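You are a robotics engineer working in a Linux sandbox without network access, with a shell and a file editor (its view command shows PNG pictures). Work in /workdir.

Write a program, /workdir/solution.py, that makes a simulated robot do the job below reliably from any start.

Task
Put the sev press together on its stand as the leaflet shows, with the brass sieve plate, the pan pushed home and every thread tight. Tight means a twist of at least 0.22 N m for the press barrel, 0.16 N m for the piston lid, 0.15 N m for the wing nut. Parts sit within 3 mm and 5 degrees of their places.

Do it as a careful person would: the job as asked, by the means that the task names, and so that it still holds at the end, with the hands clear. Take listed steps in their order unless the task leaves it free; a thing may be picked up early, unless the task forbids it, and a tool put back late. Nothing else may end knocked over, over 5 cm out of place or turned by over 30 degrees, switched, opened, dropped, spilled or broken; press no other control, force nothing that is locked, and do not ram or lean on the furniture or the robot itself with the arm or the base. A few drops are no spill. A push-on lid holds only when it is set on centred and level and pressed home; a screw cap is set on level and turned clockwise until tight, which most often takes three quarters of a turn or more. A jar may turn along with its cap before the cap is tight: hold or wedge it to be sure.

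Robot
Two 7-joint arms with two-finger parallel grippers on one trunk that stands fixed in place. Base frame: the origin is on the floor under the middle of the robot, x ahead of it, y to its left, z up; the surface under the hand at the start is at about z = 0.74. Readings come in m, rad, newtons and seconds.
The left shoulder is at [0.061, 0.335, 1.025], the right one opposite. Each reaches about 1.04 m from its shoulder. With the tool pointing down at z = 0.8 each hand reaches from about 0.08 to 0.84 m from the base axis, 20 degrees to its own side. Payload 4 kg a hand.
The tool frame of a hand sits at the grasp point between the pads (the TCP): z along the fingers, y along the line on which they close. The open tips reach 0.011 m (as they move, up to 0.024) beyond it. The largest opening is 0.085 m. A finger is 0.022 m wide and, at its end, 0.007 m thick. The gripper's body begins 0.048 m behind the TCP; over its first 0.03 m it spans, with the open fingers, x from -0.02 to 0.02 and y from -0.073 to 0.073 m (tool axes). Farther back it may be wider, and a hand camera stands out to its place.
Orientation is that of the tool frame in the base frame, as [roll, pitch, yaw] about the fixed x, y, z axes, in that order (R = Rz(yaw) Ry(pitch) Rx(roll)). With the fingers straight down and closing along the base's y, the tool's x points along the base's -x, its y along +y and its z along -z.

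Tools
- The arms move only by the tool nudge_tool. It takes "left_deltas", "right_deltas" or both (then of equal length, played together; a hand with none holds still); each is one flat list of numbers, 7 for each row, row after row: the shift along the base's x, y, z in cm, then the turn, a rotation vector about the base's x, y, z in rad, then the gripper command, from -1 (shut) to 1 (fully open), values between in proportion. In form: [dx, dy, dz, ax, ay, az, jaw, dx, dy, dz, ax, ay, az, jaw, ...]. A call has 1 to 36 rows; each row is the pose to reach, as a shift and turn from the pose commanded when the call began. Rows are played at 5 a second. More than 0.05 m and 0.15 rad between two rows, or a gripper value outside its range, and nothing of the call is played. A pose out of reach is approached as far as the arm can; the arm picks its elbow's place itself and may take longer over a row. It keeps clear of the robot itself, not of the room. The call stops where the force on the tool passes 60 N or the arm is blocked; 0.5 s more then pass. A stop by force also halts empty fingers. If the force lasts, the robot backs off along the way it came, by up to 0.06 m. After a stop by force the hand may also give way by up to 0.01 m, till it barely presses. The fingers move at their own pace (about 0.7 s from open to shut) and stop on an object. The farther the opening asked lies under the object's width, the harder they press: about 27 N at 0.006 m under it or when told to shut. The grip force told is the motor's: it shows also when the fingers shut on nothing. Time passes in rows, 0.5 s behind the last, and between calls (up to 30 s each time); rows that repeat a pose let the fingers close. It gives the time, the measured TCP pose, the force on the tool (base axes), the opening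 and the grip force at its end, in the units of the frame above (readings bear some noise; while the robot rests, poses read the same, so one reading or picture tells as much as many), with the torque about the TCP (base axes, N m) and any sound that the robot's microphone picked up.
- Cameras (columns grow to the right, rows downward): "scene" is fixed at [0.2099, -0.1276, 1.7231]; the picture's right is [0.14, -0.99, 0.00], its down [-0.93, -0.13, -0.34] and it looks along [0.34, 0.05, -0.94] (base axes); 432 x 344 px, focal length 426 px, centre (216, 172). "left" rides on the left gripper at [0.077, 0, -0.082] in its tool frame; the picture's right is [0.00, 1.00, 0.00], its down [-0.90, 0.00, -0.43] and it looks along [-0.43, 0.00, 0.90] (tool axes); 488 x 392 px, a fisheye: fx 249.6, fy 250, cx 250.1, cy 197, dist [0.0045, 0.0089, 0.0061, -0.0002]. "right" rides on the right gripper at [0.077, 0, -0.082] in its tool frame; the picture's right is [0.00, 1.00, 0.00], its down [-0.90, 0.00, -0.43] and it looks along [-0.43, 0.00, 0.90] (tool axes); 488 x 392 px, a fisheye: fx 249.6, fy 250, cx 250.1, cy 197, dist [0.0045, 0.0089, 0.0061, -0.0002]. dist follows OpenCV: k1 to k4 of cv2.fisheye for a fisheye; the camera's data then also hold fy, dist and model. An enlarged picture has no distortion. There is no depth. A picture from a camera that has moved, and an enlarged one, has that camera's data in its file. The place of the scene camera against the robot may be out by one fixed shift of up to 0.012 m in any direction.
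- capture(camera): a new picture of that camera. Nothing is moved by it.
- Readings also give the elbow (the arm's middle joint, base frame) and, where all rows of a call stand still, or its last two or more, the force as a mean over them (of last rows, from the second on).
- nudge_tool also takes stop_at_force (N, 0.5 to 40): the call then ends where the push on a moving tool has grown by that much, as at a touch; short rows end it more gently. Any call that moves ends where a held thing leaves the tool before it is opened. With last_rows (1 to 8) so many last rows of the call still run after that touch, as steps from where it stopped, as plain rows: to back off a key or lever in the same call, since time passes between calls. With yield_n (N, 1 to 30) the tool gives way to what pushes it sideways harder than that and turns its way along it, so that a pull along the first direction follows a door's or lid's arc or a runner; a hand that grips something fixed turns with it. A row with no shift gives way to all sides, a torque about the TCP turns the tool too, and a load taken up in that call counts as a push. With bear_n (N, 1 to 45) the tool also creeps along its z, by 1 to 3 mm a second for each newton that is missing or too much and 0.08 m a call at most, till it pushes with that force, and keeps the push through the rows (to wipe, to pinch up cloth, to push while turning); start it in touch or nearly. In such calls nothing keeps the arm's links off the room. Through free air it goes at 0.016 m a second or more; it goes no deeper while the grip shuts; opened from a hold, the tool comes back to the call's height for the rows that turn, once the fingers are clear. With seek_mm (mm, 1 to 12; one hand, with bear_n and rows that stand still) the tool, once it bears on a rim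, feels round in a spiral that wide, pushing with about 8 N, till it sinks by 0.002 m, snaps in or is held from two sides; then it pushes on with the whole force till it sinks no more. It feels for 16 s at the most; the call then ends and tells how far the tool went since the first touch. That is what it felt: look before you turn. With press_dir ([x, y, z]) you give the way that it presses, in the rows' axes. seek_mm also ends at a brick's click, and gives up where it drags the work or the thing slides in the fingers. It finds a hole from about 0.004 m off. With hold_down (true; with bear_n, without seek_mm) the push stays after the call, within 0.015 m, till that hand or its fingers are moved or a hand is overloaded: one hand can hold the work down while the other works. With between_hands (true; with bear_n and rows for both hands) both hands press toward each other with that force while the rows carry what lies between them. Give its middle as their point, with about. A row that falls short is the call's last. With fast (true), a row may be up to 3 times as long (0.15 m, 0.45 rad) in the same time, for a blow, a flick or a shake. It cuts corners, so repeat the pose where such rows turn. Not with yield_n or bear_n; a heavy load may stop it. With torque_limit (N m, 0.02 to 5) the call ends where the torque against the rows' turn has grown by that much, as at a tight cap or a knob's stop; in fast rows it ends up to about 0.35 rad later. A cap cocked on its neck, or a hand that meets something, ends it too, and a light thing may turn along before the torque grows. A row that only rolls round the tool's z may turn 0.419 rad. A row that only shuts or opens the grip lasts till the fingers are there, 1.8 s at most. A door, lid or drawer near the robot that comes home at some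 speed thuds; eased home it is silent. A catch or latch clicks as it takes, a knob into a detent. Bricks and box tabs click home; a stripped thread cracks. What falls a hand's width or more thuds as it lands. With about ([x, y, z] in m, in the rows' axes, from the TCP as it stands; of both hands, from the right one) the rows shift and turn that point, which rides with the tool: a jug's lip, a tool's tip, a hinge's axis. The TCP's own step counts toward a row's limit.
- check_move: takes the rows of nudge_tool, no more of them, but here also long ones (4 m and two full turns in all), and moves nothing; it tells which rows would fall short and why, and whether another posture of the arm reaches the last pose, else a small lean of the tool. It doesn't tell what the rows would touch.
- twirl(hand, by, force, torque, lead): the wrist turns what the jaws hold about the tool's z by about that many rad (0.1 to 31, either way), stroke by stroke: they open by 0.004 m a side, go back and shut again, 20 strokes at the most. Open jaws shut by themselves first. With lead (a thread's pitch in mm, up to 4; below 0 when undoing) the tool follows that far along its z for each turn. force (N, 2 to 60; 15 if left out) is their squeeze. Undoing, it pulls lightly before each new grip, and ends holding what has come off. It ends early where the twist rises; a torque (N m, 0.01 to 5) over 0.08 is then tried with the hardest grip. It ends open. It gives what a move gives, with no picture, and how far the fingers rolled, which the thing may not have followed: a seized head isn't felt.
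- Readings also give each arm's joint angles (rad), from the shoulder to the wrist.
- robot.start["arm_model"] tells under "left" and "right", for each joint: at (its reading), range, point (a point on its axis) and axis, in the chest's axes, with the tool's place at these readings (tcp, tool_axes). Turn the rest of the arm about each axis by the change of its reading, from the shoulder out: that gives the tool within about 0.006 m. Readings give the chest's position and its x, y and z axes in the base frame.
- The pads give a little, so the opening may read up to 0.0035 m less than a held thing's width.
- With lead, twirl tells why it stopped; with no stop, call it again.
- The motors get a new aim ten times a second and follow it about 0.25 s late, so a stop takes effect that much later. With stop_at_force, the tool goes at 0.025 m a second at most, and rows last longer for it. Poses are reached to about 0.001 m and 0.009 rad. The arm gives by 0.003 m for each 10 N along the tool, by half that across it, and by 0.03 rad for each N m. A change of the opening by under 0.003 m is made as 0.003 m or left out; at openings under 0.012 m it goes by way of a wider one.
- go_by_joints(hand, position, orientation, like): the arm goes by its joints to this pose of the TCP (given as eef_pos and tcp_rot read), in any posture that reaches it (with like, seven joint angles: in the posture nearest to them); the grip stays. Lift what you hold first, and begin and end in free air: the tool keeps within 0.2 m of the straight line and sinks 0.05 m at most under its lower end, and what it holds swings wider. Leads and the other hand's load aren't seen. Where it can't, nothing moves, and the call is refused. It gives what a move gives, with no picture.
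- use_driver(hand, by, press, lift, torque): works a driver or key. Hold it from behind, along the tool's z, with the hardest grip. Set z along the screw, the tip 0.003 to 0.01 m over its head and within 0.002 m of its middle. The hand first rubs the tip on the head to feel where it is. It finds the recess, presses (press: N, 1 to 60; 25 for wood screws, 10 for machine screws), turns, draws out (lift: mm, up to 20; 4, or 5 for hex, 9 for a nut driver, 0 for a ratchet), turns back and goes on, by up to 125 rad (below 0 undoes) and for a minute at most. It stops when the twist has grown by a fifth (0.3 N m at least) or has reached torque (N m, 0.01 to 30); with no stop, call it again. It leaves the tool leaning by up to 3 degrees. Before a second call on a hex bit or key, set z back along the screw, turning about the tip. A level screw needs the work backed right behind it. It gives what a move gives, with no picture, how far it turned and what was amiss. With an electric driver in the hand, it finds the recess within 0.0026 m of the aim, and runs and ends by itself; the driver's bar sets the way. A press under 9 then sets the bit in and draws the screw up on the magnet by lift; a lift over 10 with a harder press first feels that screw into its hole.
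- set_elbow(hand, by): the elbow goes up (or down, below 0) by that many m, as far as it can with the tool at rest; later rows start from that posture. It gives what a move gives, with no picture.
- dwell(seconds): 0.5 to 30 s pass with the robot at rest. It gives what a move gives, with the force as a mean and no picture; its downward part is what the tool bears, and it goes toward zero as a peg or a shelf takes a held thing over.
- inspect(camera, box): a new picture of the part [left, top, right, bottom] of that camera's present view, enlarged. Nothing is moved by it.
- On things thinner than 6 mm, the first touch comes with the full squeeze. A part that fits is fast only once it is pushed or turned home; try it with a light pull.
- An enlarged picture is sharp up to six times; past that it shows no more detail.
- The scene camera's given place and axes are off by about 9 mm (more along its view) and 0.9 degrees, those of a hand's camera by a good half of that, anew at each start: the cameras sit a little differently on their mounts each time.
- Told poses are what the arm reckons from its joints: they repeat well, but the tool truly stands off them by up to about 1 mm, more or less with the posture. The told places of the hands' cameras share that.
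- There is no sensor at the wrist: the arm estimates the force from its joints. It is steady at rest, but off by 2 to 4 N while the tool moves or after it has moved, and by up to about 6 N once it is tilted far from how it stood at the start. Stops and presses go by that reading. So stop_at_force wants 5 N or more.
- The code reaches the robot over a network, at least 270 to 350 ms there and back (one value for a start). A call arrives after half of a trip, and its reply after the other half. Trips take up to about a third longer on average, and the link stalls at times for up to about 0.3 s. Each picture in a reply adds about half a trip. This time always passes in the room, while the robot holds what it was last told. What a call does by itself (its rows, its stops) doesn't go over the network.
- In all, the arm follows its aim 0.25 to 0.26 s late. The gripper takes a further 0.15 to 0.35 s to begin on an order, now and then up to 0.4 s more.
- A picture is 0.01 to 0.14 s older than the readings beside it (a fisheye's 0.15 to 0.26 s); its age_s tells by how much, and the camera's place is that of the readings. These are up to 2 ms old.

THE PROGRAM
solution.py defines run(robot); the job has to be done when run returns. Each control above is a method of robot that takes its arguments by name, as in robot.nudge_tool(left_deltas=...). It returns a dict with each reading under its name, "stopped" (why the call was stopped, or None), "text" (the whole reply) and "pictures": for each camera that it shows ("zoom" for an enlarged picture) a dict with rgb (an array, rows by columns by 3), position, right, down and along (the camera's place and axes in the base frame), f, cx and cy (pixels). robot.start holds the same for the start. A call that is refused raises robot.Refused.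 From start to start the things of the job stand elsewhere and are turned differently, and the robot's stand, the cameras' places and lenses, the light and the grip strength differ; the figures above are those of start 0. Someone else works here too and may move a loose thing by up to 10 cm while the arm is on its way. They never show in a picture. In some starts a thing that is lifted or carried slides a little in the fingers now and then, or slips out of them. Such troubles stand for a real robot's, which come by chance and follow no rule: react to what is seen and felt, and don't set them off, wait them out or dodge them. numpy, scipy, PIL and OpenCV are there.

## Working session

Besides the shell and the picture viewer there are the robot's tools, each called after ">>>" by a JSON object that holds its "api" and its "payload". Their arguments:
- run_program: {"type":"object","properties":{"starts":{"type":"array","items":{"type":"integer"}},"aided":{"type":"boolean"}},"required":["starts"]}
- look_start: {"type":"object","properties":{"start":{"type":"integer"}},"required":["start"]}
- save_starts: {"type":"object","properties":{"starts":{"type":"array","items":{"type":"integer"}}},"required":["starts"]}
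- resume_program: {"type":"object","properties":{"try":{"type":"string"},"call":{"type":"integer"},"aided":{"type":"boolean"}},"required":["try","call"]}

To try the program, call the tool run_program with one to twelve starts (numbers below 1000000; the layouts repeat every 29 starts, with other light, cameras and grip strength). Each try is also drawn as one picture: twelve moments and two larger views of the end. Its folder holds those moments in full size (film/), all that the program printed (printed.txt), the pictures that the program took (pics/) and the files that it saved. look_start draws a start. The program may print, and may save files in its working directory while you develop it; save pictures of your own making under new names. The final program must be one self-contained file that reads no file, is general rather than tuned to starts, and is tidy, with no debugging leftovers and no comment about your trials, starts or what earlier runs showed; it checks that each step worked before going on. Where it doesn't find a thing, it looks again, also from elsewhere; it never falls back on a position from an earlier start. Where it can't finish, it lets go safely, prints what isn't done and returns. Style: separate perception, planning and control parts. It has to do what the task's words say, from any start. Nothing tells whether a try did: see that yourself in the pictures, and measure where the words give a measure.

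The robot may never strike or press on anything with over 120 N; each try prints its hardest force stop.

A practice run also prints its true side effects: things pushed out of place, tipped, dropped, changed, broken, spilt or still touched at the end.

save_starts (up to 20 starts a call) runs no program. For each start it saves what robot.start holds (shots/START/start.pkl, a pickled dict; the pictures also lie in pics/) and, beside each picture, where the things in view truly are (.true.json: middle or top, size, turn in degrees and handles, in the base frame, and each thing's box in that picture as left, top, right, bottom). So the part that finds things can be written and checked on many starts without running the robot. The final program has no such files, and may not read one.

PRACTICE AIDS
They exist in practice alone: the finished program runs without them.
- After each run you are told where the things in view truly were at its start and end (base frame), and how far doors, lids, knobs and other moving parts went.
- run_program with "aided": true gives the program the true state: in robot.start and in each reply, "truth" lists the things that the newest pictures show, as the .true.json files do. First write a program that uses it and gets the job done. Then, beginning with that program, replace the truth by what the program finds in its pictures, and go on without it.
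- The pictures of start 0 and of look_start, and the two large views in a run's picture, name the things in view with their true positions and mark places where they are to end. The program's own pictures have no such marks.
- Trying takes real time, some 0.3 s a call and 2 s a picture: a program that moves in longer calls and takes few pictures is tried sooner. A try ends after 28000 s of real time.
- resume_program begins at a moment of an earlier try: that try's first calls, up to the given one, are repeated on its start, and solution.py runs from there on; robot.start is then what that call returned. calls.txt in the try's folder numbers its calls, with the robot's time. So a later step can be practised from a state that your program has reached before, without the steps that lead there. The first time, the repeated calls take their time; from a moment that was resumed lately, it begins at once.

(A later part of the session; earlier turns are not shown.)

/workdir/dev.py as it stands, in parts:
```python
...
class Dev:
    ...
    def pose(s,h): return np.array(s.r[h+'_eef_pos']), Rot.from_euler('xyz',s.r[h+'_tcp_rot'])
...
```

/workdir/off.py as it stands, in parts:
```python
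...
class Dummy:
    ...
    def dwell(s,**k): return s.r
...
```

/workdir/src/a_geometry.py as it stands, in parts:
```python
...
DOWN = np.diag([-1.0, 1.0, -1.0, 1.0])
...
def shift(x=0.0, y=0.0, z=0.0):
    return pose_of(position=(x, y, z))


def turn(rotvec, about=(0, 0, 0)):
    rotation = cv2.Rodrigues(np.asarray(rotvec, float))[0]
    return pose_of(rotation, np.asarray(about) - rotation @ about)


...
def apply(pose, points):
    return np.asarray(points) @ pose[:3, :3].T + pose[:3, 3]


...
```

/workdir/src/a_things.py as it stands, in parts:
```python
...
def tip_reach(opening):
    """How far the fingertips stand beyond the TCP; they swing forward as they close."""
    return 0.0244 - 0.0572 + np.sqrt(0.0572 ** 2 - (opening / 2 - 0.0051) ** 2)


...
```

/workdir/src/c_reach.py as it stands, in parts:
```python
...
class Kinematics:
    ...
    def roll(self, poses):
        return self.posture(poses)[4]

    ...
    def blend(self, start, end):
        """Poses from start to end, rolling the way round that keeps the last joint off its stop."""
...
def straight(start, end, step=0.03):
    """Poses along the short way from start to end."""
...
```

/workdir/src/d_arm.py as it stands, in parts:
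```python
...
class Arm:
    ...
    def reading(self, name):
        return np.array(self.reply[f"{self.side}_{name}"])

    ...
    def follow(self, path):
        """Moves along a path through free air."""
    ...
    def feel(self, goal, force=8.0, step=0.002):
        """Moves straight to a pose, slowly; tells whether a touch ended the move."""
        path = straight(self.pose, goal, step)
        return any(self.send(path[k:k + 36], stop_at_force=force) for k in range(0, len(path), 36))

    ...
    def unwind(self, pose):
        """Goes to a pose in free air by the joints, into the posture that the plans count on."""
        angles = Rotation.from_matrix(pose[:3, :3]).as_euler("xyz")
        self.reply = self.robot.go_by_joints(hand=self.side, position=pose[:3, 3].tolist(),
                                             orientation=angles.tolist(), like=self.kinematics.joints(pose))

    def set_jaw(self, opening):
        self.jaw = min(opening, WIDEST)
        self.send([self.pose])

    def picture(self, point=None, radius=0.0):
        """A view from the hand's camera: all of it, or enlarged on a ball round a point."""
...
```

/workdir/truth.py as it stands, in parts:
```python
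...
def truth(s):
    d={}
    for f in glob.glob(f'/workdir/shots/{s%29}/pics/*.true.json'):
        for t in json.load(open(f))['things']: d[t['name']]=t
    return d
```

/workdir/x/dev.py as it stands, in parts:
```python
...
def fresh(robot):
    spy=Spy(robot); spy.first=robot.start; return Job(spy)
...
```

```bash
cd /workdir && cat build.py x/dev.py x/fit.py x/e1.py x/e2.py x/e3.py x/e4.py x/e5.py x/e6.py x/e7.py x/e8.py x/e9.py; cat off.py t5.py; tail -30 runs/020_start0/solution.py; ls runs data shots
```

```text
import sys,glob
parts=sorted(glob.glob('/workdir/src/*.py'))
src=''.join(open(p).read() for p in parts)
for tail in sys.argv[1:]: src+='\n\n'+open(tail).read()
open('/workdir/solution.py','w').write(src)
print(len(src.splitlines()),'lines')
import pickle,sys,time,os,traceback
np.set_printoptions(suppress=True,precision=4,linewidth=200)
class Spy:
    def __init__(s,robot): s.robot=robot; s.start=robot.start; s.n=0; s.truth={t['name']:t for t in robot.start.get('truth') or []}
    def __getattr__(s,n):
        f=getattr(s.robot,n)
        if not callable(f): return f
        def g(**k):
            r=f(**k); s.n+=1; s.last=r
            for t in r.get('truth') or []: s.truth[t['name']]=t
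            return r
        return g
def slim(v):
    import copy
    v=copy.copy(v); v._cache={}; v.rgb=None; v.blockers=[(None,p) for _,p in v.blockers]; return v
def save(job,name,**extra):
    spy=job.arms[0].robot
    st=dict(n=spy.n,active=job.arms.index(job.active),things={k:(t.pose,t.fitted) for k,t in job.things.items()},extra=extra,
        arms=[dict(cam=vars(a.camera),jaw=a.jaw,held=a.held and a.held.name,in_hand=a.in_hand,reply={k:v for k,v in a.reply.items() if k not in('pictures','truth')}) for a in job.arms],
        start={k:v for k,v in spy.first.items() if k!='truth'})
    pickle.dump(st,open(name+'.pkl','wb')); print(f'== {name} @ call {spy.n}')
def load(robot,path):
    st=pickle.load(open(path,'rb')); spy=Spy(robot); spy.start=spy.first=st['start']; spy.n=st['n']; job=Job(spy)
    for k,(p,f) in st['things'].items(): job.things[k].pose,job.things[k].fitted=p,f
    for a,d in zip(job.arms,st['arms']):
        vars(a.camera).update(d['cam']); a.jaw=d['jaw']; a.held=d['held'] and job.things[d['held']]; a.in_hand=d['in_hand']; a.reply=d['reply']
    job.active=job.arms[st['active']]
    r=spy.dwell(seconds=.5)
    for a in job.arms: a.reply=r
    return job,st['extra']
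def fresh(robot):
    spy=Spy(robot); spy.first=robot.start; return Job(spy)
def draw(view,items,name,sc=1.5):
    im=cv2.resize(view.raw,None,fx=sc,fy=sc,interpolation=cv2.INTER_CUBIC)
    for k,(shape,pose) in enumerate(items):
        e=shape.seen_from(apply(inverse(pose),view.eye))
        e=e.take(view.sees(apply(pose,e.points),items[:k]+items[k+1:]))
        for u,o,c in zip((view.project(apply(pose,e.points))+0.5)*sc-0.5,e.outline,e.contour):
            cv2.circle(im,(int(u[0]*16),int(u[1]*16)),12,(255,0,255) if o else (0,200,255) if c else (255,60,0),-1,cv2.LINE_AA,4)
    cv2.imwrite(name+'.png',im[...,::-1])
def say(arm,tag=''):
    print(tag,'pos',(arm.pose[:3,3]*1e3).round(1),'F',arm.reading('contact_force'),'T',arm.reading('ft_torque'),'open',arm.opening,'|',arm.reply['stopped'])
def align(job,arm,base,offset,target,gap,tag,rounds=3):
    thing=arm.held
    for k in range(rounds):
        c=apply(arm.pose@arm.in_hand,thing.shape.centre*[0,0,0])
        view=arm.picture(c,0.065)
        others=job.bodies()
        tool=view.tool
        p=refine(thing.shape,tool@arm.in_hand,[view],(3,2,1.5,1,1),others,(0.001,0.0005,0.001,0.01,0.03,0.02),tool[:3,:3])
        a=agreement(thing.shape,p,[view],others)
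        ih=inverse(tool)@p
        o=job.bodies(base)+[(thing.shape,p)]
        bp=refine(base.shape,base.pose,[view],(2,1.5,1,1),o,(0.001,0.001,0.0003,0.003,0.003,0.01))
        want=shift(*(apply(bp,offset)-target[:3,3]+gap*Z))@target
        if not thing.folds: want=pose_of(turn(swing(p[:3,2],want[:3,2]))[:3,:3]@p[:3,:3],want[:3,3])
        print(tag,k,'a',round(a,2),round(agreement(base.shape,bp,[view],o),2),'inhand d',((ih[:3,3]-arm.in_hand[:3,3])*1e3).round(2),np.degrees(rotvec_between(arm.in_hand,ih)).round(1),'base d',((bp[:3,3]-base.pose[:3,3])*1e3).round(2),'err',((want[:3,3]-p[:3,3])*1e3).round(2),np.degrees(rotvec_between(p,want)).round(2))
        draw(view,[(thing.shape,p),(base.shape,bp)],f'{tag}{k}')
        if k<rounds-1: arm.follow(straight(arm.pose,want@inverse(p)@arm.pose))
    arm.in_hand=ih
    return p
def fit(job,thing,base,z,gap,yaws=None):
    seat=base.pose@shift(z=z)
    if thing.name=='cup': seat=seat@turn(Z*np.pi/2)
    ways=[[shift(z=gap)@p,p] for p in (thing.twins(seat) if yaws is None else [seat@turn(Z*y) for y in yaws])]
    move=job.fetch(thing,ways); arm=move.arm
    job.go(arm,move.way[0]@inverse(arm.in_hand))
    p=align(job,arm,base,z*Z,move.way[-1],gap,thing.name.split()[-1]+'_')
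    return arm,move
def run(robot):
    job=fresh(robot); t0=time.process_time()
    job.take_stock(); print('cpu',time.process_time()-t0,'clock',job.active.reply['clock'])
    save(job,'stock')
    T=job.things; sp=job.stand.pose; pan=T['pan']
    move=job.fetch(pan,[[sp@shift(.1,0,.04),sp@shift(.1,0,.009),sp@shift(.05,0,.009),sp@shift(.018,0,.008)]])
    arm=move.arm
    job.go(arm,move.way[0]@inverse(arm.in_hand))
    v=job.check_hold(arm,0.1); draw(v,[(pan.shape,v.tool@arm.in_hand),job.stand.body],'o1')
    save(job,'pan',way=move.way)
def run(robot):
    job,ex=load(robot,'/workdir/runs/012_start0/pan.pkl'); way=ex['way']
    T=job.things; sp=job.stand.pose; pan=T['pan']; arm=job.active
    arm.in_hand=shift(.002,0,.0017)@arm.in_hand
    for p in way[1:]:
        print(arm.feel(p@inverse(arm.in_hand))); say(arm)
    print(arm.feel(shift(z=-0.003)@arm.pose,5,.0007)); say(arm,'down'); print(arm.reply['text'][-400:])
    job.release(arm,0.011)
    arm.set_jaw(0)
    home=sp@shift(.0078,0,.0075)
    tools=[shift(.0534+.011,0,.005+tip_reach(0))@turn(Z*f)@DOWN for f in (0,np.pi)]
    t=min(tools,key=lambda t:posture_cost(arm.kinematics,home@t,0))
    job.go(arm,home@shift(.02,0,.05)@t); arm.feel(home@shift(.02,0,0)@t)
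    print(arm.feel(home@shift(-.006)@t,8,.001)); say(arm,'push'); print((inverse(home@t)@arm.pose)[:3,3], arm.reply['text'][-400:])
    arm.follow(straight(arm.pose,home@shift(.005,0,0)@t)); arm.follow(straight(arm.pose,home@shift(.008,0,.06)@t)); arm.set_jaw(WIDEST)
    pan.pose=home; pan.fitted=True
    vs=[]
    for k in range(2): vs.append(job.look(apply(home,[.035,0,.02]),0.07,vs,at=pan))
    a,p=polish(pan,vs,home,job.bodies(pan)); print('pan',a,inverse(sp)@p)
    draw(vs[0],[(pan.shape,p),job.stand.body],'pan0')
    save(job,'panhome')
    cup=T['cup']; arm,move=fit(job,cup,job.stand,.056,.03)
    save(job,'cuphover')
    print(arm.feel(shift(z=-0.033)@arm.pose,6,.001)); say(arm,'cup'); print((arm.pose@arm.in_hand)[:3,3]-move.way[-1][:3,3],arm.reply['text'][-400:])
    job.release(arm,0.075); cup.fitted=True
    vs=[]
    for k in range(2): vs.append(job.look(cup.centre,0.06,vs,at=cup))
    a,cup.pose=polish(cup,vs,cup.pose,job.bodies(cup)); print('cup',a,inverse(sp)@cup.pose)
    draw(vs[0],[cup.body,job.stand.body],'cup')
    save(job,'cupin')
def look2(job,th,r,tag):
    vs=[]
    for k in range(2): vs.append(job.look(th.centre,r,vs,at=th,slant=0.3 if 'plate' in th.name else 0.6))
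    a,th.pose=polish(th,vs,th.pose,job.bodies(th)); print(th.name,a,(inverse(job.stand.pose)@th.pose)[:3,2:].T)
    draw(vs[0],[th.body,job.things['cup'].body],tag)
def run(robot):
    job,ex=load(robot,'/workdir/runs/013_start0/cupin.pkl')
    T=job.things; sp=job.stand.pose; cup=T['cup']; plate=T['sieve plate']; barrel=T['barrel']
    arm,move=fit(job,plate,cup,.027,.01)
    print(arm.feel(shift(z=-0.014)@arm.pose,5,.0007)); say(arm,'plate'); print((arm.pose@arm.in_hand)[:3,3]-move.way[-1][:3,3])
    job.release(arm,0.065); plate.fitted=True; plate.pose=cup.pose@shift(z=.008)
    look2(job,plate,.045,'plate')
    save(job,'platein')
    arm,move=fit(job,barrel,cup,.011,.025)
    save(job,'barrelhover')
    print(arm.feel(shift(z=-0.027)@arm.pose,6,.001)); say(arm,'barrel'); print((arm.pose@arm.in_hand)[:3,3]-move.way[-1][:3,3],arm.reply['text'][-200:])
    save(job,'barreldown')
def run(robot):
    job,ex=load(robot,'/workdir/runs/014_start0/platein.pkl')
    T=job.things; cup=T['cup']; barrel=T['barrel']; spy=job.arms[0].robot
    seat=cup.pose@shift(z=.011)
    move,stops=job.planner(barrel,[[shift(z=.025)@p,p] for p in barrel.twins(seat)]).next_move(); arm=move.arm
    def log(tag):
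        spy.capture(camera='scene'); print(tag,[spy.truth[k]['centre'] for k in('piston lid','wing nut','barrel board')],arm.reading('contact_force'),round(gap_between((hand_shape(arm.opening),arm.pose),T['small board'].body,.1),4))
    tool=move.source@move.grasp.tool
    job.go(arm,tool@shift(z=-APPROACH)); arm.set_jaw(move.opening); log('hover')
    arm.feel(tool); log('at'); spy.inspect(camera='scene',box=[240,110,380,230])
    arm.set_jaw(0); log('shut'); arm.held, arm.in_hand = barrel, inverse(arm.pose) @ move.source
    arm.follow(straight(arm.pose, shift(z=0.03) @ arm.pose, 0.006)); log('lift')
    path=route(arm.kinematics,arm.pose,move.way[0]@inverse(arm.in_hand),arm.load,job.obstacles(arm))
    for k in range(0,min(len(path),18),6): arm.follow(path[k:k+6]); log(f'r{k}')
def run(robot):
    job,ex=load(robot,'/workdir/runs/014_start0/barreldown.pkl'); arm=job.active; spy=arm.robot
    def log(tag):
        spy.capture(camera=arm.side); t=spy.truth['press barrel']; print(tag,t['centre'],t['yaw'],t['tilt'],'stand',spy.truth['press stand']['yaw'],'cup',spy.truth['lugged cup']['yaw'],'roll',arm.reading('joint angles')[6]); say(arm)
    for k,tq in enumerate((0.3,0.3,0.3,0.45,0.6,0.8,1.0)):
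        arm.reply=spy.twirl(hand=arm.side,by=3.14,force=20,torque=tq,lead=2)
        print('tq',tq,arm.reply.get('fingers rolled'),arm.reply.get('strokes'),[ (k,v) for k,v in arm.reply.items() if not k.startswith(('left_','right_','chest')) and k not in('text','truth','pictures','stopped','fingers rolled','strokes')]); log(k+1)
def twirls(arm,name,torques,by=6.28,lead=2,force=20):
    spy=arm.robot
    for tq in torques:
        arm.reply=spy.twirl(hand=arm.side,by=by,force=force,torque=tq,lead=lead)
        extra=[ (k,v) for k,v in arm.reply.items() if not k.startswith(('left_','right_','chest')) and k not in('text','truth','pictures','stopped','clock')]
        spy.capture(camera=arm.side); t=spy.truth[name]; print('tq',tq,extra,t['centre'],t['yaw'],t['tilt'],'barrel',spy.truth['press barrel']['yaw'],'lid',spy.truth['piston lid']['yaw']); say(arm)
def run(robot):
    job,ex=load(robot,'/workdir/runs/014_start0/barreldown.pkl'); arm=job.active; spy=arm.robot; spy.n=233; arm.reply=robot.twirl(hand=arm.side,by=0.1,torque=0.3,lead=2); spy.n+=1
    T=job.things; barrel=T['barrel']; lid=T['lid']; cup=T['cup']
    T['small board'].pose=shift(.602,-.274,TABLE)@turn(Z*np.radians(3)); T['large board'].pose[2,3]=TABLE
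    job.release(arm,WIDEST); barrel.fitted=True; barrel.pose=cup.pose@shift(z=.0105)
    vs=[]
    for k in range(2): vs.append(job.look(barrel.centre,0.06,vs,at=barrel,slant=.6))
    a,p=polish(barrel,vs,barrel.pose,job.bodies(barrel)); print('barrel',a,(inverse(job.stand.pose)@p)[:3,2:].T)
    a,p,vs=job.examine(lid,lid.centre,0.03); print('lid',a); job.accept(lid,p,vs)
    arm,move=fit(job,lid,barrel,.0575,.03)
    save(job,'lidhover')
    print(arm.feel(shift(z=-0.032)@arm.pose,6,.001)); say(arm,'lid'); print((arm.pose@arm.in_hand)[:3,3]-move.way[-1][:3,3])
    save(job,'liddown')
    twirls(arm,'piston lid',(0.3,)*4)
    save(job,'lidtight')
def twirls(arm,name,torques,by=6.28,lead=2,force=20):
    spy=arm.robot
    for tq in torques:
        arm.reply=spy.twirl(hand=arm.side,by=by,force=force,torque=tq,lead=lead)
        extra=[ (k,v) for k,v in arm.reply.items() if not k.startswith(('left_','right_','chest')) and k not in('text','truth','pictures','stopped','clock')]
        spy.capture(camera=arm.side); t=spy.truth[name]; print('tq',tq,extra,t['centre'],t['yaw'],t['tilt'],'barrel',spy.truth['press barrel']['yaw'],'lid',spy.truth['piston lid']['yaw']); say(arm)
def run(robot):
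    job,ex=load(robot,'/workdir/runs/022_start0/crankon.pkl'); arm=job.active; spy=arm.robot
    T=job.things; barrel=T['barrel']; lid=T['lid']; cup=T['cup']; crank=T['crank']; nut=T['wing nut']
    a,p,vs=job.examine(nut,nut.centre,0.02); print('nut',a); job.accept(nut,p,vs); print(nut.pose); save(job,'nutseen')
    arm,move=fit(job,nut,lid,.069,.02,np.arange(12)*np.pi/6)
    save(job,'nuthover')
    print(arm.feel(shift(z=-0.021)@arm.pose,5,.0007)); say(arm,'nut'); print((arm.pose@arm.in_hand)[:3,3]-move.way[-1][:3,3])
    save(job,'nutdown')
    twirls(arm,'wing nut',(0.22,)*5,lead=1.5)
    save(job,'nuttight')
def run(robot):
    job,ex=load(robot,'/workdir/runs/018_start0/lidtight.pkl'); arm=job.active; spy=arm.robot
    def log(tag):
        spy.capture(camera=arm.side); t=spy.truth; print(tag,'hand',round(np.degrees(heading(arm.pose[:,0])),1),'Tz',arm.reading('ft_torque')[2],'lid',t['piston lid']['yaw'],'barrel',t['press barrel']['yaw'],'cup',t['lugged cup']['yaw'],arm.reply['stopped'] or '')
    log('0')
    for k in range(2): arm.reply=spy.dwell(seconds=3); log('dwell')
    arm.set_jaw(0); log('shut')
    for d in [.03]*6+[-.03]*14:
        arm.send([arm.pose@turn(Z*d)]); log(d)
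def run(robot):
    job,ex=load(robot,'/workdir/runs/023_start0/nutseen.pkl'); arm=job.active; spy=arm.robot
    T=job.things; lid=T['lid']; nut=T['wing nut']
    seat=lid.pose@shift(z=.072); ways=[[shift(z=.016)@p,p] for p in [seat@turn(Z*y) for y in np.arange(24)*np.pi/12]]
    move,stops=job.planner(nut,ways).next_move(); arm=move.arm; tool=move.source@move.grasp.tool
    print(stops,move.cost,arm.side,'tool z',tool[:3,2],(move.way[-1]@move.grasp.tool)[:3,2],'tip',finger_shape(move.grasp.width).lowest(tool)-.75,finger_shape(move.opening).lowest(tool)-.75)
    job.go(arm,tool@shift(z=-APPROACH)); arm.set_jaw(move.opening)
    arm.feel(tool); print('touch',arm.feel(tool@shift(z=.007),5,.0006),(inverse(tool)@arm.pose)[:3,3]); say(arm)
    arm.send([arm.pose@shift(z=-(finger_shape(move.opening).lowest(tool)-.75))]); print((inverse(tool)@arm.pose)[:3,3])
    arm.set_jaw(0); say(arm,'shut'); arm.held,arm.in_hand=nut,inverse(move.grasp.tool)
    arm.follow(straight(arm.pose, shift(z=0.03) @ arm.pose, 0.006))
    v=job.check_hold(arm); draw(v,[(nut.shape,v.tool@arm.in_hand)],'held')
    job.go(arm,move.way[0]@inverse(arm.in_hand))
    align(job,arm,lid,.072*Z,move.way[-1],.016,'nut_',2)
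    save(job,'nuthover')
    def where(tag):
        say(arm,tag); print('in lid',apply(inverse(lid.pose),(arm.pose@arm.in_hand)[:3,3])); spy.capture(camera=arm.side); print(spy.truth['wing nut'])
    where('hover')
    print(arm.feel(shift(z=-0.018)@arm.pose,5,.0007)); where('down')
    save(job,'nutdown')
from lib import *
exec(open('/workdir/x/dev.py').read())
class Dummy:
    def __init__(s,st): s.start=st['start']; s.r=dict(st['arms'][0]['reply']); s.r.update({k:v for k,v in st['arms'][1]['reply'].items() if k.startswith('right')})
    def dwell(s,**k): return s.r
def offline(path): return load(Dummy(pickle.load(open(path,'rb'))),path)[0]
from lib import *
class A:
    def __init__(s,st,side):
        s.side=side; s.kinematics=Kinematics(st['arm_model'][side],st['chest position']); s.rest=shift(.42,.38*s.kinematics.outward,1.06)@turn(Z*np.pi)@DOWN
H={'cup':56,'sieve plate':85,'barrel':67,'lid':124.5,'crank':182.5,'wing nut':193.5}
T0=press_things()
for th in T0:
    if th.name in PINCHES: t0=time.time(); g=grasps_of(th); print(th.name,len(g),sum(x.fits for x in g),f'{time.time()-t0:.1f}',end='; ')
print()
for s in map(int,sys.argv[1:]):
    d,cams,sp=calibrated(s); T={t.name:t for t in T0}; res=pickle.load(open(f'data/found{s}.pkl','rb'))
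    st=pickle.load(open(f'shots/{s}/start.pkl','rb')); arms=[A(st,k) for k in('left','right')]
    for k,t in T.items():
        t.pose=res.get(k); t.fitted=False
    T['stand'].pose=sp
    vs=[mk(x,cams) for x in d['views'] if x['tag']=='press barrel']
    if knurl_balance(T['barrel'].pose,vs)<0: T['barrel'].pose=T['barrel'].pose@turn(X*np.pi,T['barrel'].shape.centre)
    for k in('large board','small board'):
        tr=d['truth'][NAMES[k]]; T[k].pose=shift(*tr['centre'][:2],TABLE)@turn(Z*np.radians(tr['yaw']+90))
    for n in ['pan','cup','sieve plate','barrel','lid','crank','wing nut']:
        th=T[n]
        if n=='pan': ways=[[sp@shift(.1,0,.04),sp@shift(.1,0,.009),sp@shift(.05,0,.009),sp@shift(.018,0,.008)]]
        else:
            seat=sp@shift(z=H[n]*MM)@turn(Z*np.pi/2)
            ways=[[shift(z=.03)@p,p] for p in (th.twins(seat) if n in('cup','barrel','lid','sieve plate') else [seat@turn(Z*k*np.pi/6) for k in range(12)])]
        fl=[t.body for t in T.values() if t.fitted or 'board' in t.name or t.name=='stand']; ob=[t.body for t in T.values() if t is not th and not(t.fitted or 'board' in t.name or t.name=='stand')]
        line=f'{s} {n}:'
        for it in range(4):
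            t0=time.time(); m,stops=Planner(th,arms,fl,ob,ways).next_move()
            if m is None: line+=f' NONE {time.time()-t0:.1f}s'; break
            lean=lambda p:np.degrees(np.arccos(-(p@m.grasp.tool)[2,2]))
            line+=f' [{stops} {m.arm.side[0]} c{m.cost:.2f} lean {lean(m.source):.0f}>{lean(m.way[-1]):.0f} o{(m.opening-m.grasp.width)*1e3:.0f} {time.time()-t0:.1f}s]'
            th.pose=m.way[-1]
            if not stops: break
        th.pose=ways[0][-1] if n!='sieve plate' else sp@shift(z=.064); th.fitted=True; print(line,flush=True)
    T=job.things; barrel=T['barrel']; lid=T['lid']; cup=T['cup']; crank=T['crank']; nut=T['wing nut']
    arm.held=None; arm.jaw=.075; p0=arm.pose; arm.send(straight(arm.pose,arm.pose@shift(z=-.075),.01)); print((inverse(p0)@arm.pose)[:3,3],rotvec_between(p0,arm.pose)); lid.fitted=True; lid.pose=barrel.pose@shift(z=.0575)
    vs=[]
    for k in range(2): vs.append(job.look(lid.centre,0.055,vs,at=lid,slant=.6,distance=.2))
    a,p=polish(lid,vs,lid.pose,job.bodies(lid)); print('lid',a,(inverse(job.stand.pose)@p)[:3,2:].T); lid.pose=p
    draw(vs[0],[lid.body],'lid')
    vs=[]
    for k in range(2): vs.append(job.look(apply(lid.pose,[0,0,.063]),0.02,vs,at=lid,slant=.5,distance=.16))
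    sq=Shape([box((-3.9,3.9),(-3.9,3.9),(58,67.4),STEEL,rounding=.2)],1.0)
    def sc(y):
        tot=0
        for v in vs:
            m=match_edges(v,sq,lid.pose@turn(Z*y),.0008,[(Shape([tube(2.6,(67.4,79.5),STEEL)]),lid.pose)])
            tot+=(m.strength*np.exp(-.5*(m.offsets/.0004)**2)).max(1).mean()
        return tot
    ys=np.radians(np.arange(0,90,5)); s=np.array([sc(y) for y in ys]); print(s.round(2))
    lid.pose=lid.pose@turn(Z*ys[s.argmax()]); print('yaw',np.degrees(heading(lid.pose[:,0])))
    for k in range(2): draw(vs[k],[lid.body],f'sq{k}')
    save(job,'lidseen')
    arm,move=fit(job,crank,lid,.058,.03,np.arange(4)*np.pi/2)
    print(arm.feel(shift(z=-0.033)@arm.pose,6,.001)); say(arm,'crank'); print((arm.pose@arm.in_hand)[:3,3]-move.way[-1][:3,3])
    job.release(arm,.04); crank.fitted=True
    save(job,'crankon')
    a,p,vs=job.examine(nut,nut.centre,0.02); print('nut',a); job.accept(nut,p,vs)
    arm,move=fit(job,nut,lid,.069,.02,np.arange(12)*np.pi/6)
    save(job,'nuthover')
    print(arm.feel(shift(z=-0.021)@arm.pose,5,.0007)); say(arm,'nut'); print((arm.pose@arm.in_hand)[:3,3]-move.way[-1][:3,3])
    save(job,'nutdown')
    twirls(arm,'wing nut',(0.22,)*4,lead=1.5)
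    save(job,'nuttight')
data:
0.pkl
13.pkl
17.pkl
18.pkl
19.pkl
2.pkl
20.pkl
21.pkl
23.pkl
25.pkl
4.pkl
6.pkl
7.pkl
8.pkl
cal.pkl
found0.pkl
found13.pkl
found17.pkl
found18.pkl
found19.pkl
found2.pkl
found20.pkl
found21.pkl
found23.pkl
found25.pkl
found4.pkl
found6.pkl
found7.pkl
found8.pkl

runs:
002_start1
004_start0
005_start0
006_start0
007_start0
008_start0
009_start3
010_start0
010_start4
011_start13
011_start17
011_start18
011_start19
011_start2
011_start20
011_start21
011_start23
011_start25
011_start6
011_start7
011_start8
012_start0
013_start0
014_start0
015_start0
016_start0
017_start0
018_start0
019_start0
020_start0
021_start0
022_start0
023_start0
024_start0

shots:
0
1
10
11
12
13
14
15
16
17
18
19
2
20
21
22
23
24
25
26
27
28
3
4
5
6
7
8
9
```

View /workdir/start0/pics/000_scene.png

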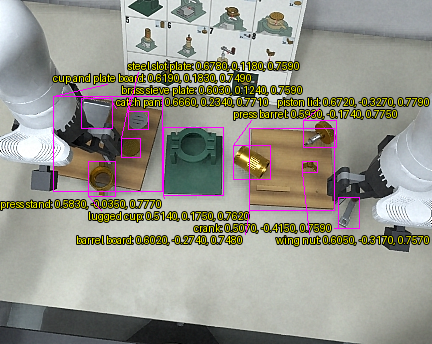

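```bash
cd /workdir && cat truth.py lib.py mm.py; ls shots/0 shots/0/pics; cat shots/0/pics/000_scene.true.json | head -60
```

```text
import json,glob
def truth(s):
    d={}
    for f in glob.glob(f'/workdir/shots/{s%29}/pics/*.true.json'):
        for t in json.load(open(f))['things']: d[t['name']]=t
    return d
import pickle,glob,sys,time
exec(''.join(open(p).read() for p in sorted(glob.glob('/workdir/src/*.py'))))
from PIL import Image
def overlay(view,items,sc=1.5,text=None):
    im=cv2.resize(view.raw,None,fx=sc,fy=sc,interpolation=cv2.INTER_CUBIC)
    for k,(shape,pose) in enumerate(items):
        e=shape.seen_from(apply(inverse(pose),view.eye))
        e=e.take(view.sees(apply(pose,e.points),items[:k]+items[k+1:]))
        for u,o,c in zip((view.project(apply(pose,e.points))+0.5)*sc-0.5,e.outline,e.contour):
            cv2.circle(im,(int(u[0]*16),int(u[1]*16)),12,(255,0,255) if o else (0,200,255) if c else (255,60,0),-1,cv2.LINE_AA,4)
    if text: cv2.putText(im,text,(3,14),0,0.45,(255,255,255),3);cv2.putText(im,text,(3,14),0,0.45,(0,0,0),1)
    return im
def mont(ims,cols=3,name='/workdir/v/a.png'):
    W=max(i.shape[1] for i in ims);H=max(i.shape[0] for i in ims);cols=min(cols,len(ims))
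    im=Image.new('RGB',(W*cols,H*((len(ims)+cols-1)//cols)))
    for k,i in enumerate(ims): im.paste(Image.fromarray(i),((k%cols)*W,(k//cols)*H))
    im.save(name)
def data(s): return pickle.load(open(f'/workdir/data/{s}.pkl','rb'))
STARTS=sorted(int(f.split('/')[-1][:-4]) for f in glob.glob('/workdir/data/[0-9]*.pkl'))
def mk(e,cams): return View(e['pic'],cams[e['side']],e['opening'])
def cams_for(d):
    cams={s:Camera() for s in('left','right')}
    for s in cams: cams[s].balance([e for e in d['views'] if e['tag']=='survey' and e['side']==s][0]['pic']['rgb'])
    for e in d['views']: cams[e['side']].compare(e['pic'],e['tool'])
    return cams
def shares(v):
    im=np.zeros(v.rgb.shape,np.float32)
    for m,c in ((BRASS,(1,1,0)),(GREEN,(0,1,0)),(RED,(1,0,0)),(WOOD,(.2,.2,.9)),(STEEL,(.3,.3,.3))): im+=v.share(m)[...,None]*np.float32(c)
    return (np.clip(im,0,1)*255).astype(np.uint8)
NAMES={'stand':'press stand','large board':'cup and plate board','small board':'barrel board','leaflet':'press leaflet','pan':'catch pan','cup':'lugged cup','sieve plate':'brass sieve plate','slot plate':'steel slot plate','barrel':'press barrel','lid':'piston lid','crank':'crank','wing nut':'wing nut'}
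def calibrated(s):
    d=data(s); cams=cams_for(d); cal=pickle.load(open('/workdir/data/cal.pkl','rb'))[s]
    for k in cams: cams[k].offset=cal[0][k]
    return d,cams,cal[1]
import sys
from PIL import Image
cols=int(sys.argv[1]); w=int(sys.argv[2]); ims=[Image.open(f).convert('RGB') for f in sys.argv[3:]]
ims=[i.resize((w,int(i.height*w/i.width)),Image.LANCZOS) for i in ims]; H=max(i.height for i in ims)
im=Image.new('RGB',(w*min(cols,len(ims)),H*((len(ims)+cols-1)//cols)))
for k,i in enumerate(ims): im.paste(i,((k%cols)*w,(k//cols)*H))
im.save('/workdir/v/a.png')
shots/0:
pics
start.pkl

shots/0/pics:
000_left.json
000_left.png
000_left.true.json
000_right.json
000_right.png
000_right.true.json
000_scene.json
000_scene.png
000_scene.true.json
{"time_s": 0.0, "things": [{"name": "press stand", "centre": [0.583, -0.035, 0.777], "size": [0.14, 0.155, 0.074], "yaw": -85.0, "tilt": 0, "foot_top_z": [0.74, 0.814], "box": [163, 127, 223, 195]}, {"name": "catch pan", "centre": [0.666, 0.234, 0.771], "size": [0.081, 0.104, 0.042], "yaw": -95.0, "tilt": 0, "foot_top_z": [0.75, 0.792], "box": [81, 98, 112, 128]}, {"name": "lugged cup", "centre": [0.514, 0.175, 0.762], "size": [0.086, 0.058, 0.024], "yaw": -169.0, "tilt": 0, "foot_top_z": [0.75, 0.774], "box": [88, 161, 115, 196]}, {"name": "brass sieve plate", "centre": [0.603, 0.124, 0.759], "size": [0.049, 0.049, 0.003], "yaw": -95.0, "tilt": 0, "foot_top_z": [0.758, 0.761], "box": [121, 138, 140, 157]}, {"name": "crank", "centre": [0.507, -0.415, 0.759], "size": [0.081, 0.02, 0.038], "yaw": -22.0, "tilt": 0, "foot_top_z": [0.74, 0.778], "box": [338, 197, 359, 228]}, {"name": "press barrel", "centre": [0.593, -0.174, 0.775], "size": [0.05, 0.05, 0.075], "yaw": 136.0, "tilt": 90, "foot_top_z": [0.75, 0.8], "box": [233, 145, 270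, 179]}, {"name": "piston lid", "centre": [0.672, -0.327, 0.779], "size": [0.059, 0.059, 0.08], "yaw": -161.0, "tilt": 90, "foot_top_z": [0.75, 0.809], "box": [303, 120, 336, 147]}, {"name": "wing nut", "centre": [0.605, -0.317, 0.757], "size": [0.036, 0.015, 0.021], "yaw": -98.0, "tilt": 90, "foot_top_z": [0.75, 0.765], "box": [302, 161, 317, 172]}, {"name": "barrel board", "centre": [0.602, -0.274, 0.748], "size": [0.2, 0.2, 0.017], "yaw": -87.0, "tilt": 0, "foot_top_z": [0.74, 0.757], "box": [249, 128, 334, 210]}, {"name": "cup and plate board", "centre": [0.619, 0.183, 0.749], "size": [0.22, 0.22, 0.018], "yaw": -95.0, "tilt": 0, "foot_top_z": [0.74, 0.758], "box": [53, 96, 162, 191]}, {"name": "steel slot plate", "centre": [0.678, 0.118, 0.759], "size": [0.049, 0.049, 0.003], "yaw": -95.0, "tilt": 0, "foot_top_z": [0.758, 0.761], "box": [128, 111, 148, 129]}]}
```

```bash
cd /workdir && cat > lst2.py <<'E'
from truth import truth
import numpy as np
for s in range(29):
    d=truth(s); o=f'{s:2d} '
    st=d['press stand']; o+=f"stand {st['centre'][0]:.3f},{st['centre'][1]:.3f} y{st['yaw']:5.0f} | "
    for k in ('wing nut','crank','piston lid','press barrel','lugged cup'):
        t=d.get(k)
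        if not t: o+=f'{k} ? | '; continue
        o+=f"{k.split()[-1]} {t['centre'][0]:.2f},{t['centre'][1]:5.2f} y{t['yaw']:4.0f} t{t['tilt']:3.0f} z{(t['foot_top_z'][0]-.74)*1e3:2.0f}-{(t['foot_top_z'][1]-.74)*1e3:2.0f} | "
    print(o)
E
python lst2.py
```

```text
 0 stand 0.583,-0.035 y  -85 | nut 0.60,-0.32 y -98 t 90 z10-25 | crank 0.51,-0.41 y -22 t  0 z 0-38 | lid 0.67,-0.33 y-161 t 90 z10-69 | barrel 0.59,-0.17 y 136 t 90 z10-60 | cup 0.51, 0.17 y-169 t  0 z10-34 | 
 1 stand 0.652,-0.059 y   17 | nut 0.56,-0.40 y  93 t 90 z 0-15 | crank 0.54,-0.26 y  42 t  0 z17-55 | lid 0.70,-0.36 y -32 t 90 z10-69 | barrel 0.70,-0.23 y-179 t 90 z10-60 | cup 0.54, 0.23 y -46 t  0 z10-34 | 
 2 stand 0.642,0.049 y -112 | nut 0.62,-0.32 y  25 t 90 z 0-15 | crank 0.61,-0.14 y 154 t 90 z-3-39 | lid 0.81,-0.25 y -77 t 90 z 7-72 | barrel 0.70,-0.10 y-161 t 90 z 5-64 | cup 0.62, 0.33 y  42 t  0 z10-34 | 
 3 stand 0.642,0.105 y  -13 | nut 0.61,-0.27 y -54 t 90 z 0-15 | crank 0.65,-0.26 y -90 t  8 z 0-49 | lid 0.72,-0.18 y-127 t 90 z10-69 | barrel 0.76,-0.05 y-133 t 90 z10-60 | cup 0.61, 0.30 y  62 t  0 z10-34 | 
 4 stand 0.671,0.031 y   92 | nut 0.59,-0.31 y 133 t 90 z 0-15 | crank 0.58,-0.20 y -79 t  0 z10-48 | lid 0.77,-0.23 y 100 t115 z-33-71 | barrel 0.57,-0.12 y  13 t 90 z10-60 | cup 0.52, 0.22 y -73 t  0 z10-34 | 
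 5 stand 0.586,-0.045 y -102 | nut 0.57,-0.31 y  73 t 90 z10-25 | crank 0.46,-0.34 y  52 t  0 z 0-38 | lid 0.72,-0.31 y -43 t 90 z10-69 | barrel 0.62,-0.19 y -74 t 90 z10-60 | cup 0.55, 0.22 y -92 t  0 z10-34 | 
 6 stand 0.561,0.063 y   81 | nut 0.50,-0.26 y 162 t 84 z-6-24 | crank 0.53,-0.15 y 158 t 12 z 7-61 | lid 0.65,-0.23 y -93 t  0 z10-89 | barrel 0.67,-0.08 y -18 t 90 z10-60 | cup 0.51, 0.27 y  56 t  0 z10-34 | 
 7 stand 0.697,-0.066 y  -14 | nut 0.63,-0.36 y -73 t 90 z10-25 | crank 0.56,-0.26 y-164 t 16 z 0-60 | lid 0.74,-0.33 y  -7 t 90 z10-69 | barrel 0.66,-0.21 y-149 t 90 z10-60 | cup 0.60, 0.22 y -93 t  0 z10-34 | 
 8 stand 0.612,-0.074 y  -76 | nut 0.65,-0.43 y 146 t 90 z 0-15 | crank 0.60,-0.27 y 151 t  0 z17-55 | lid 0.69,-0.32 y  95 t 90 z10-69 | barrel 0.71,-0.22 y 108 t 90 z10-60 | cup 0.56, 0.07 y -23 t 16 z-6-45 | 
 9 stand 0.683,-0.105 y  -84 | nut 0.66,-0.48 y 169 t 90 z 0-15 | crank 0.52,-0.29 y-108 t  0 z 0-38 | lid 0.77,-0.39 y  50 t 90 z10-69 | barrel 0.70,-0.26 y 130 t 90 z10-60 | cup 0.56, 0.14 y  73 t  0 z10-34 | 
10 stand 0.591,-0.114 y   89 | nut 0.54,-0.33 y  75 t 90 z 0-15 | crank 0.54,-0.45 y -27 t  0 z 0-38 | lid 0.72,-0.43 y  -8 t 90 z-11-70 | barrel 0.65,-0.26 y 178 t 90 z10-60 | cup 0.56, 0.12 y   0 t  0 z10-34 | 
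11 stand 0.655,-0.010 y  -78 | nut 0.56,-0.37 y 114 t 90 z 0-15 | crank 0.58,-0.26 y  99 t  0 z10-48 | lid 0.74,-0.17 y 129 t 90 z10-69 | barrel 0.65,-0.18 y -13 t 90 z10-60 | cup 0.57, 0.25 y-175 t  0 z10-34 | 
12 stand 0.643,0.044 y  123 | nut 0.47,-0.26 y 107 t 90 z 0-15 | crank 0.57,-0.29 y 155 t 16 z 0-51 | lid 0.67,-0.24 y 170 t 90 z10-69 | barrel 0.67,-0.11 y  25 t 90 z10-60 | cup 0.55, 0.31 y -90 t  0 z10-34 | 
13 stand 0.625,0.042 y -113 | nut 0.47,-0.14 y 151 t 90 z 0-15 | crank 0.57,-0.30 y  -3 t  0 z 0-38 | lid 0.67,-0.22 y-177 t 90 z10-69 | barrel 0.65,-0.13 y -90 t  0 z10-85 | cup 0.56, 0.33 y -34 t  0 z10-34 | 
14 stand 0.675,-0.006 y  120 | nut 0.58,-0.34 y 129 t 87 z-6-21 | crank 0.53,-0.24 y-179 t  0 z10-48 | lid 0.70,-0.24 y 161 t 90 z 3-76 | barrel 0.64,-0.15 y -78 t 90 z 5-65 | cup 0.51, 0.26 y 175 t  0 z10-34 | 
15 stand 0.579,0.054 y  -91 | nut 0.51,-0.26 y -43 t 90 z 5-30 | crank 0.57,-0.19 y 167 t  0 z10-48 | lid 0.65,-0.20 y -13 t 90 z 7-72 | barrel 0.59,-0.09 y  43 t 90 z 5-64 | cup 0.52, 0.21 y-102 t  0 z10-34 | 
16 stand 0.639,0.008 y  -92 | nut 0.61,-0.28 y -73 t 90 z 5-30 | crank 0.52,-0.28 y -27 t  9 z 0-51 | lid 0.73,-0.28 y 165 t 90 z 3-76 | barrel 0.78,-0.07 y-129 t 90 z 0-50 | cup 0.60, 0.26 y -90 t  0 z10-34 | 
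17 stand 0.703,0.045 y  100 | nut 0.71,-0.20 y 171 t 90 z 5-30 | crank 0.68,-0.30 y 158 t  0 z 0-38 | lid 0.78,-0.28 y  93 t 90 z 0-59 | barrel 0.85,-0.16 y-101 t 90 z10-60 | cup 0.66, 0.30 y -11 t  0 z10-34 | 
18 stand 0.650,-0.065 y  -22 | nut 0.58,-0.42 y 144 t 90 z 0-15 | crank 0.50,-0.24 y -17 t 12 z 1-55 | lid 0.67,-0.38 y  23 t 90 z10-69 | barrel 0.65,-0.30 y-170 t 90 z10-60 | cup 0.53, 0.20 y  18 t  0 z10-34 | 
19 stand 0.690,-0.108 y    8 | nut 0.63,-0.43 y 156 t 79 z-7-24 | crank 0.54,-0.44 y -60 t  0 z 0-38 | lid 0.76,-0.41 y-172 t 90 z 0-59 | barrel 0.77,-0.30 y -23 t 77 z 0-65 | cup 0.57, 0.11 y  59 t  0 z10-34 | 
20 stand 0.620,0.088 y  -21 | nut 0.63,-0.24 y -29 t120 z-5-19 | crank 0.60,-0.21 y 169 t 92 z-3-35 | lid 0.75,-0.22 y 169 t 90 z 2-77 | barrel 0.80,-0.10 y -46 t 91 z 5-65 | cup 0.63, 0.35 y  18 t  0 z10-34 | 
21 stand 0.712,-0.082 y    1 | nut 0.64,-0.42 y-103 t 90 z 0-15 | crank 0.72,-0.35 y -84 t  0 z10-48 | lid 0.80,-0.30 y -94 t 90 z10-69 | barrel 0.72,-0.21 y-121 t 90 z10-60 | cup 0.60, 0.07 y 123 t 17 z-2-41 | 
22 stand 0.642,0.044 y  -95 | nut 0.50,-0.31 y -54 t 90 z 0-15 | crank 0.51,-0.20 y  59 t  0 z10-48 | lid 0.69,-0.26 y -68 t 90 z 9-70 | barrel 0.70,-0.11 y-132 t 89 z 5-64 | cup 0.52, 0.25 y  92 t  0 z10-34 | 
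23 stand 0.554,-0.017 y  -96 | nut 0.54,-0.18 y   9 t 17 z-4-28 | crank 0.55,-0.35 y-135 t 13 z-1-52 | lid 0.84,-0.20 y-114 t114 z-35-73 | barrel 0.64,-0.10 y -30 t 90 z-6-55 | cup 0.60, 0.27 y -91 t  0 z10-34 | 
24 stand 0.652,0.081 y  -97 | nut 0.57,-0.16 y -31 t 90 z 5-30 | crank 0.53,-0.21 y 137 t 10 z-1-49 | lid 0.68,-0.22 y -31 t 90 z 3-76 | barrel 0.69,-0.11 y  78 t 90 z 5-65 | cup 0.57, 0.23 y -80 t  0 z10-34 | 
25 stand 0.682,-0.067 y  -83 | nut 0.64,-0.43 y-158 t 90 z 0-15 | crank 0.64,-0.27 y -51 t 15 z 9-65 | lid 0.74,-0.30 y-120 t 90 z10-69 | barrel 0.80,-0.21 y 116 t 90 z10-60 | cup 0.66, 0.20 y -73 t  0 z10-34 | 
26 stand 0.658,0.005 y  171 | nut 0.50,-0.30 y 127 t 90 z10-25 | crank 0.54,-0.26 y 173 t  0 z10-48 | lid 0.70,-0.34 y  -3 t 90 z10-69 | barrel 0.70,-0.17 y 129 t 90 z10-60 | cup 0.52, 0.26 y-104 t  0 z10-34 | 
27 stand 0.626,0.093 y  104 | nut 0.56,-0.28 y 137 t 90 z 0-15 | crank 0.47,-0.13 y  75 t  0 z 0-38 | lid 0.70,-0.21 y 101 t 90 z 0-59 | barrel 0.67,-0.07 y-119 t 90 z10-60 | cup 0.52, 0.34 y -93 t  0 z10-34 | 
28 stand 0.651,0.090 y  -90 | nut 0.59,-0.17 y -91 t 90 z 5-30 | crank 0.65,-0.09 y   4 t  0 z10-48 | lid 0.66,-0.26 y-139 t 90 z-3-62 | barrel 0.66,-0.03 y-157 t 89 z 5-64 | cup 0.57, 0.23 y -96 t  0 z10-34 | 
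```

```bash
cd /workdir && ls runs/024_start0 runs/024_start0/pics | head -40; cat runs/024_start0/printed.txt; ls v; ls pics | head
```

```text
runs/024_start0:
calls.txt
film
film.png
held.png
pics
printed.txt
solution.py

runs/024_start0/pics:
387_zoom.json
387_zoom.png
396_zoom.json
396_zoom.png
0 1.6279435522557248 right tool z [ 0.0011  0.0175 -0.9998] [ 0.3954  0.9185 -0.0002] tip 0.001151380856643347 0.00460387940616247
touch True [0.0005 0.0001 0.0048]
 pos [ 602.5 -314.9  769.8] F [-0.1  0.7  1.9] T [-0.03 -0.14 -0.08] open 0.0572 | stopped in row 11 (right hand): the force on the tool changed by as much as was asked; the commanded pose now lies on the row's line, as far along as the tool got
[0.0005 0.0001 0.0005]
shut pos [ 605.4 -312.7  781.2] F [0.  2.7 9.8] T [ 0.02 -0.19 -0.07] open 0.014 | None
wing nut in hand 0.57 [-1.4 -0.  -1.6] [-0.  -2.5  0.1]
Traceback (most recent call last):
  File "solution.py", line 1627, in run
    job.go(arm,move.way[0]@inverse(arm.in_hand))
    ~~~~~~^^^^^^^^^^^^^^^^^^^^^^^^^^^^^^^^^^^^^^
  File "solution.py", line 1359, in go
    arm.follow(path)
    ~~~~~~~~~~^^^^^^
  File "solution.py", line 1277, in follow
    raise Trouble(f"the {self.side} arm was stopped: {stopped}")
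<run_path>.Trouble: the right arm was stopped: stopped in row 15 (right hand): the held thing left the tool; the commanded pose is now the measured one
a.png
b.png
m0.png
m1.png
```

```bash
cd /workdir && cat > x/n1.py <<'E'
def run(robot):
    job=fresh(robot); arm=job.arms[1]; spy=arm.robot; job.active=arm
    for a in job.arms: a.unwind(a.rest)
    def log(tag):
        spy.capture(camera='right'); t=spy.truth['wing nut']; print(tag,t['centre'],t['yaw'],t['tilt'],t['foot_top_z'],'open',arm.opening,'F',arm.reading('contact_force'),'z',arm.pose[2,3].round(4),arm.reply['stopped'] or '')
    log('start'); t=spy.truth['wing nut']; c=np.array(t['centre']); floor=.74 if c[2]<.752 else .75
    tools=[shift(c[0],c[1],floor)@turn(Z*(np.radians(t['yaw'])+np.pi/2+f))@DOWN for f in (0,np.pi)]
    base=min(tools,key=lambda p:abs(arm.kinematics.roll(p)))
    at=lambda h,o: shift(z=h+tip_reach(o))@base
    arm.follow(arm.kinematics.blend(arm.pose,at(.1,.02)))
    def zoom(n): cv2.imwrite(n+'.png',arm.picture(apply(arm.pose,[0,0,.02]),.035).raw[...,::-1])
    arm.set_jaw(.021); arm.follow(straight(arm.pose,at(.025,.021),.01)); log('above'); zoom('a')
    arm.feel(at(.006,.021),5,.0007); log('pressed'); print('tip h',arm.pose[2,3]-tip_reach(.021)-floor); zoom('b')
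    arm.follow(straight(arm.pose,at(.02,.021),.002)); log('off')
    arm.set_jaw(.046); arm.feel(at(.003,.0356),6,.002); log('down'); zoom('c')
    arm.set_jaw(.0356-.004); log('shut'); zoom('d')
    arm.follow(straight(arm.pose,at(.12,.0356),.01)); log('lift')
    arm.set_jaw(0); log('hard'); zoom('e')
    arm.reply=spy.dwell(seconds=10); log('dwell')
    p=arm.pose
    for s in (.6,-.6,0): arm.follow(straight(arm.pose,p@turn(Y*s))); log(f'turn{s}')
    zoom('f')
E
python build.py x/dev.py x/n1.py
```

```text
1607 lines
```

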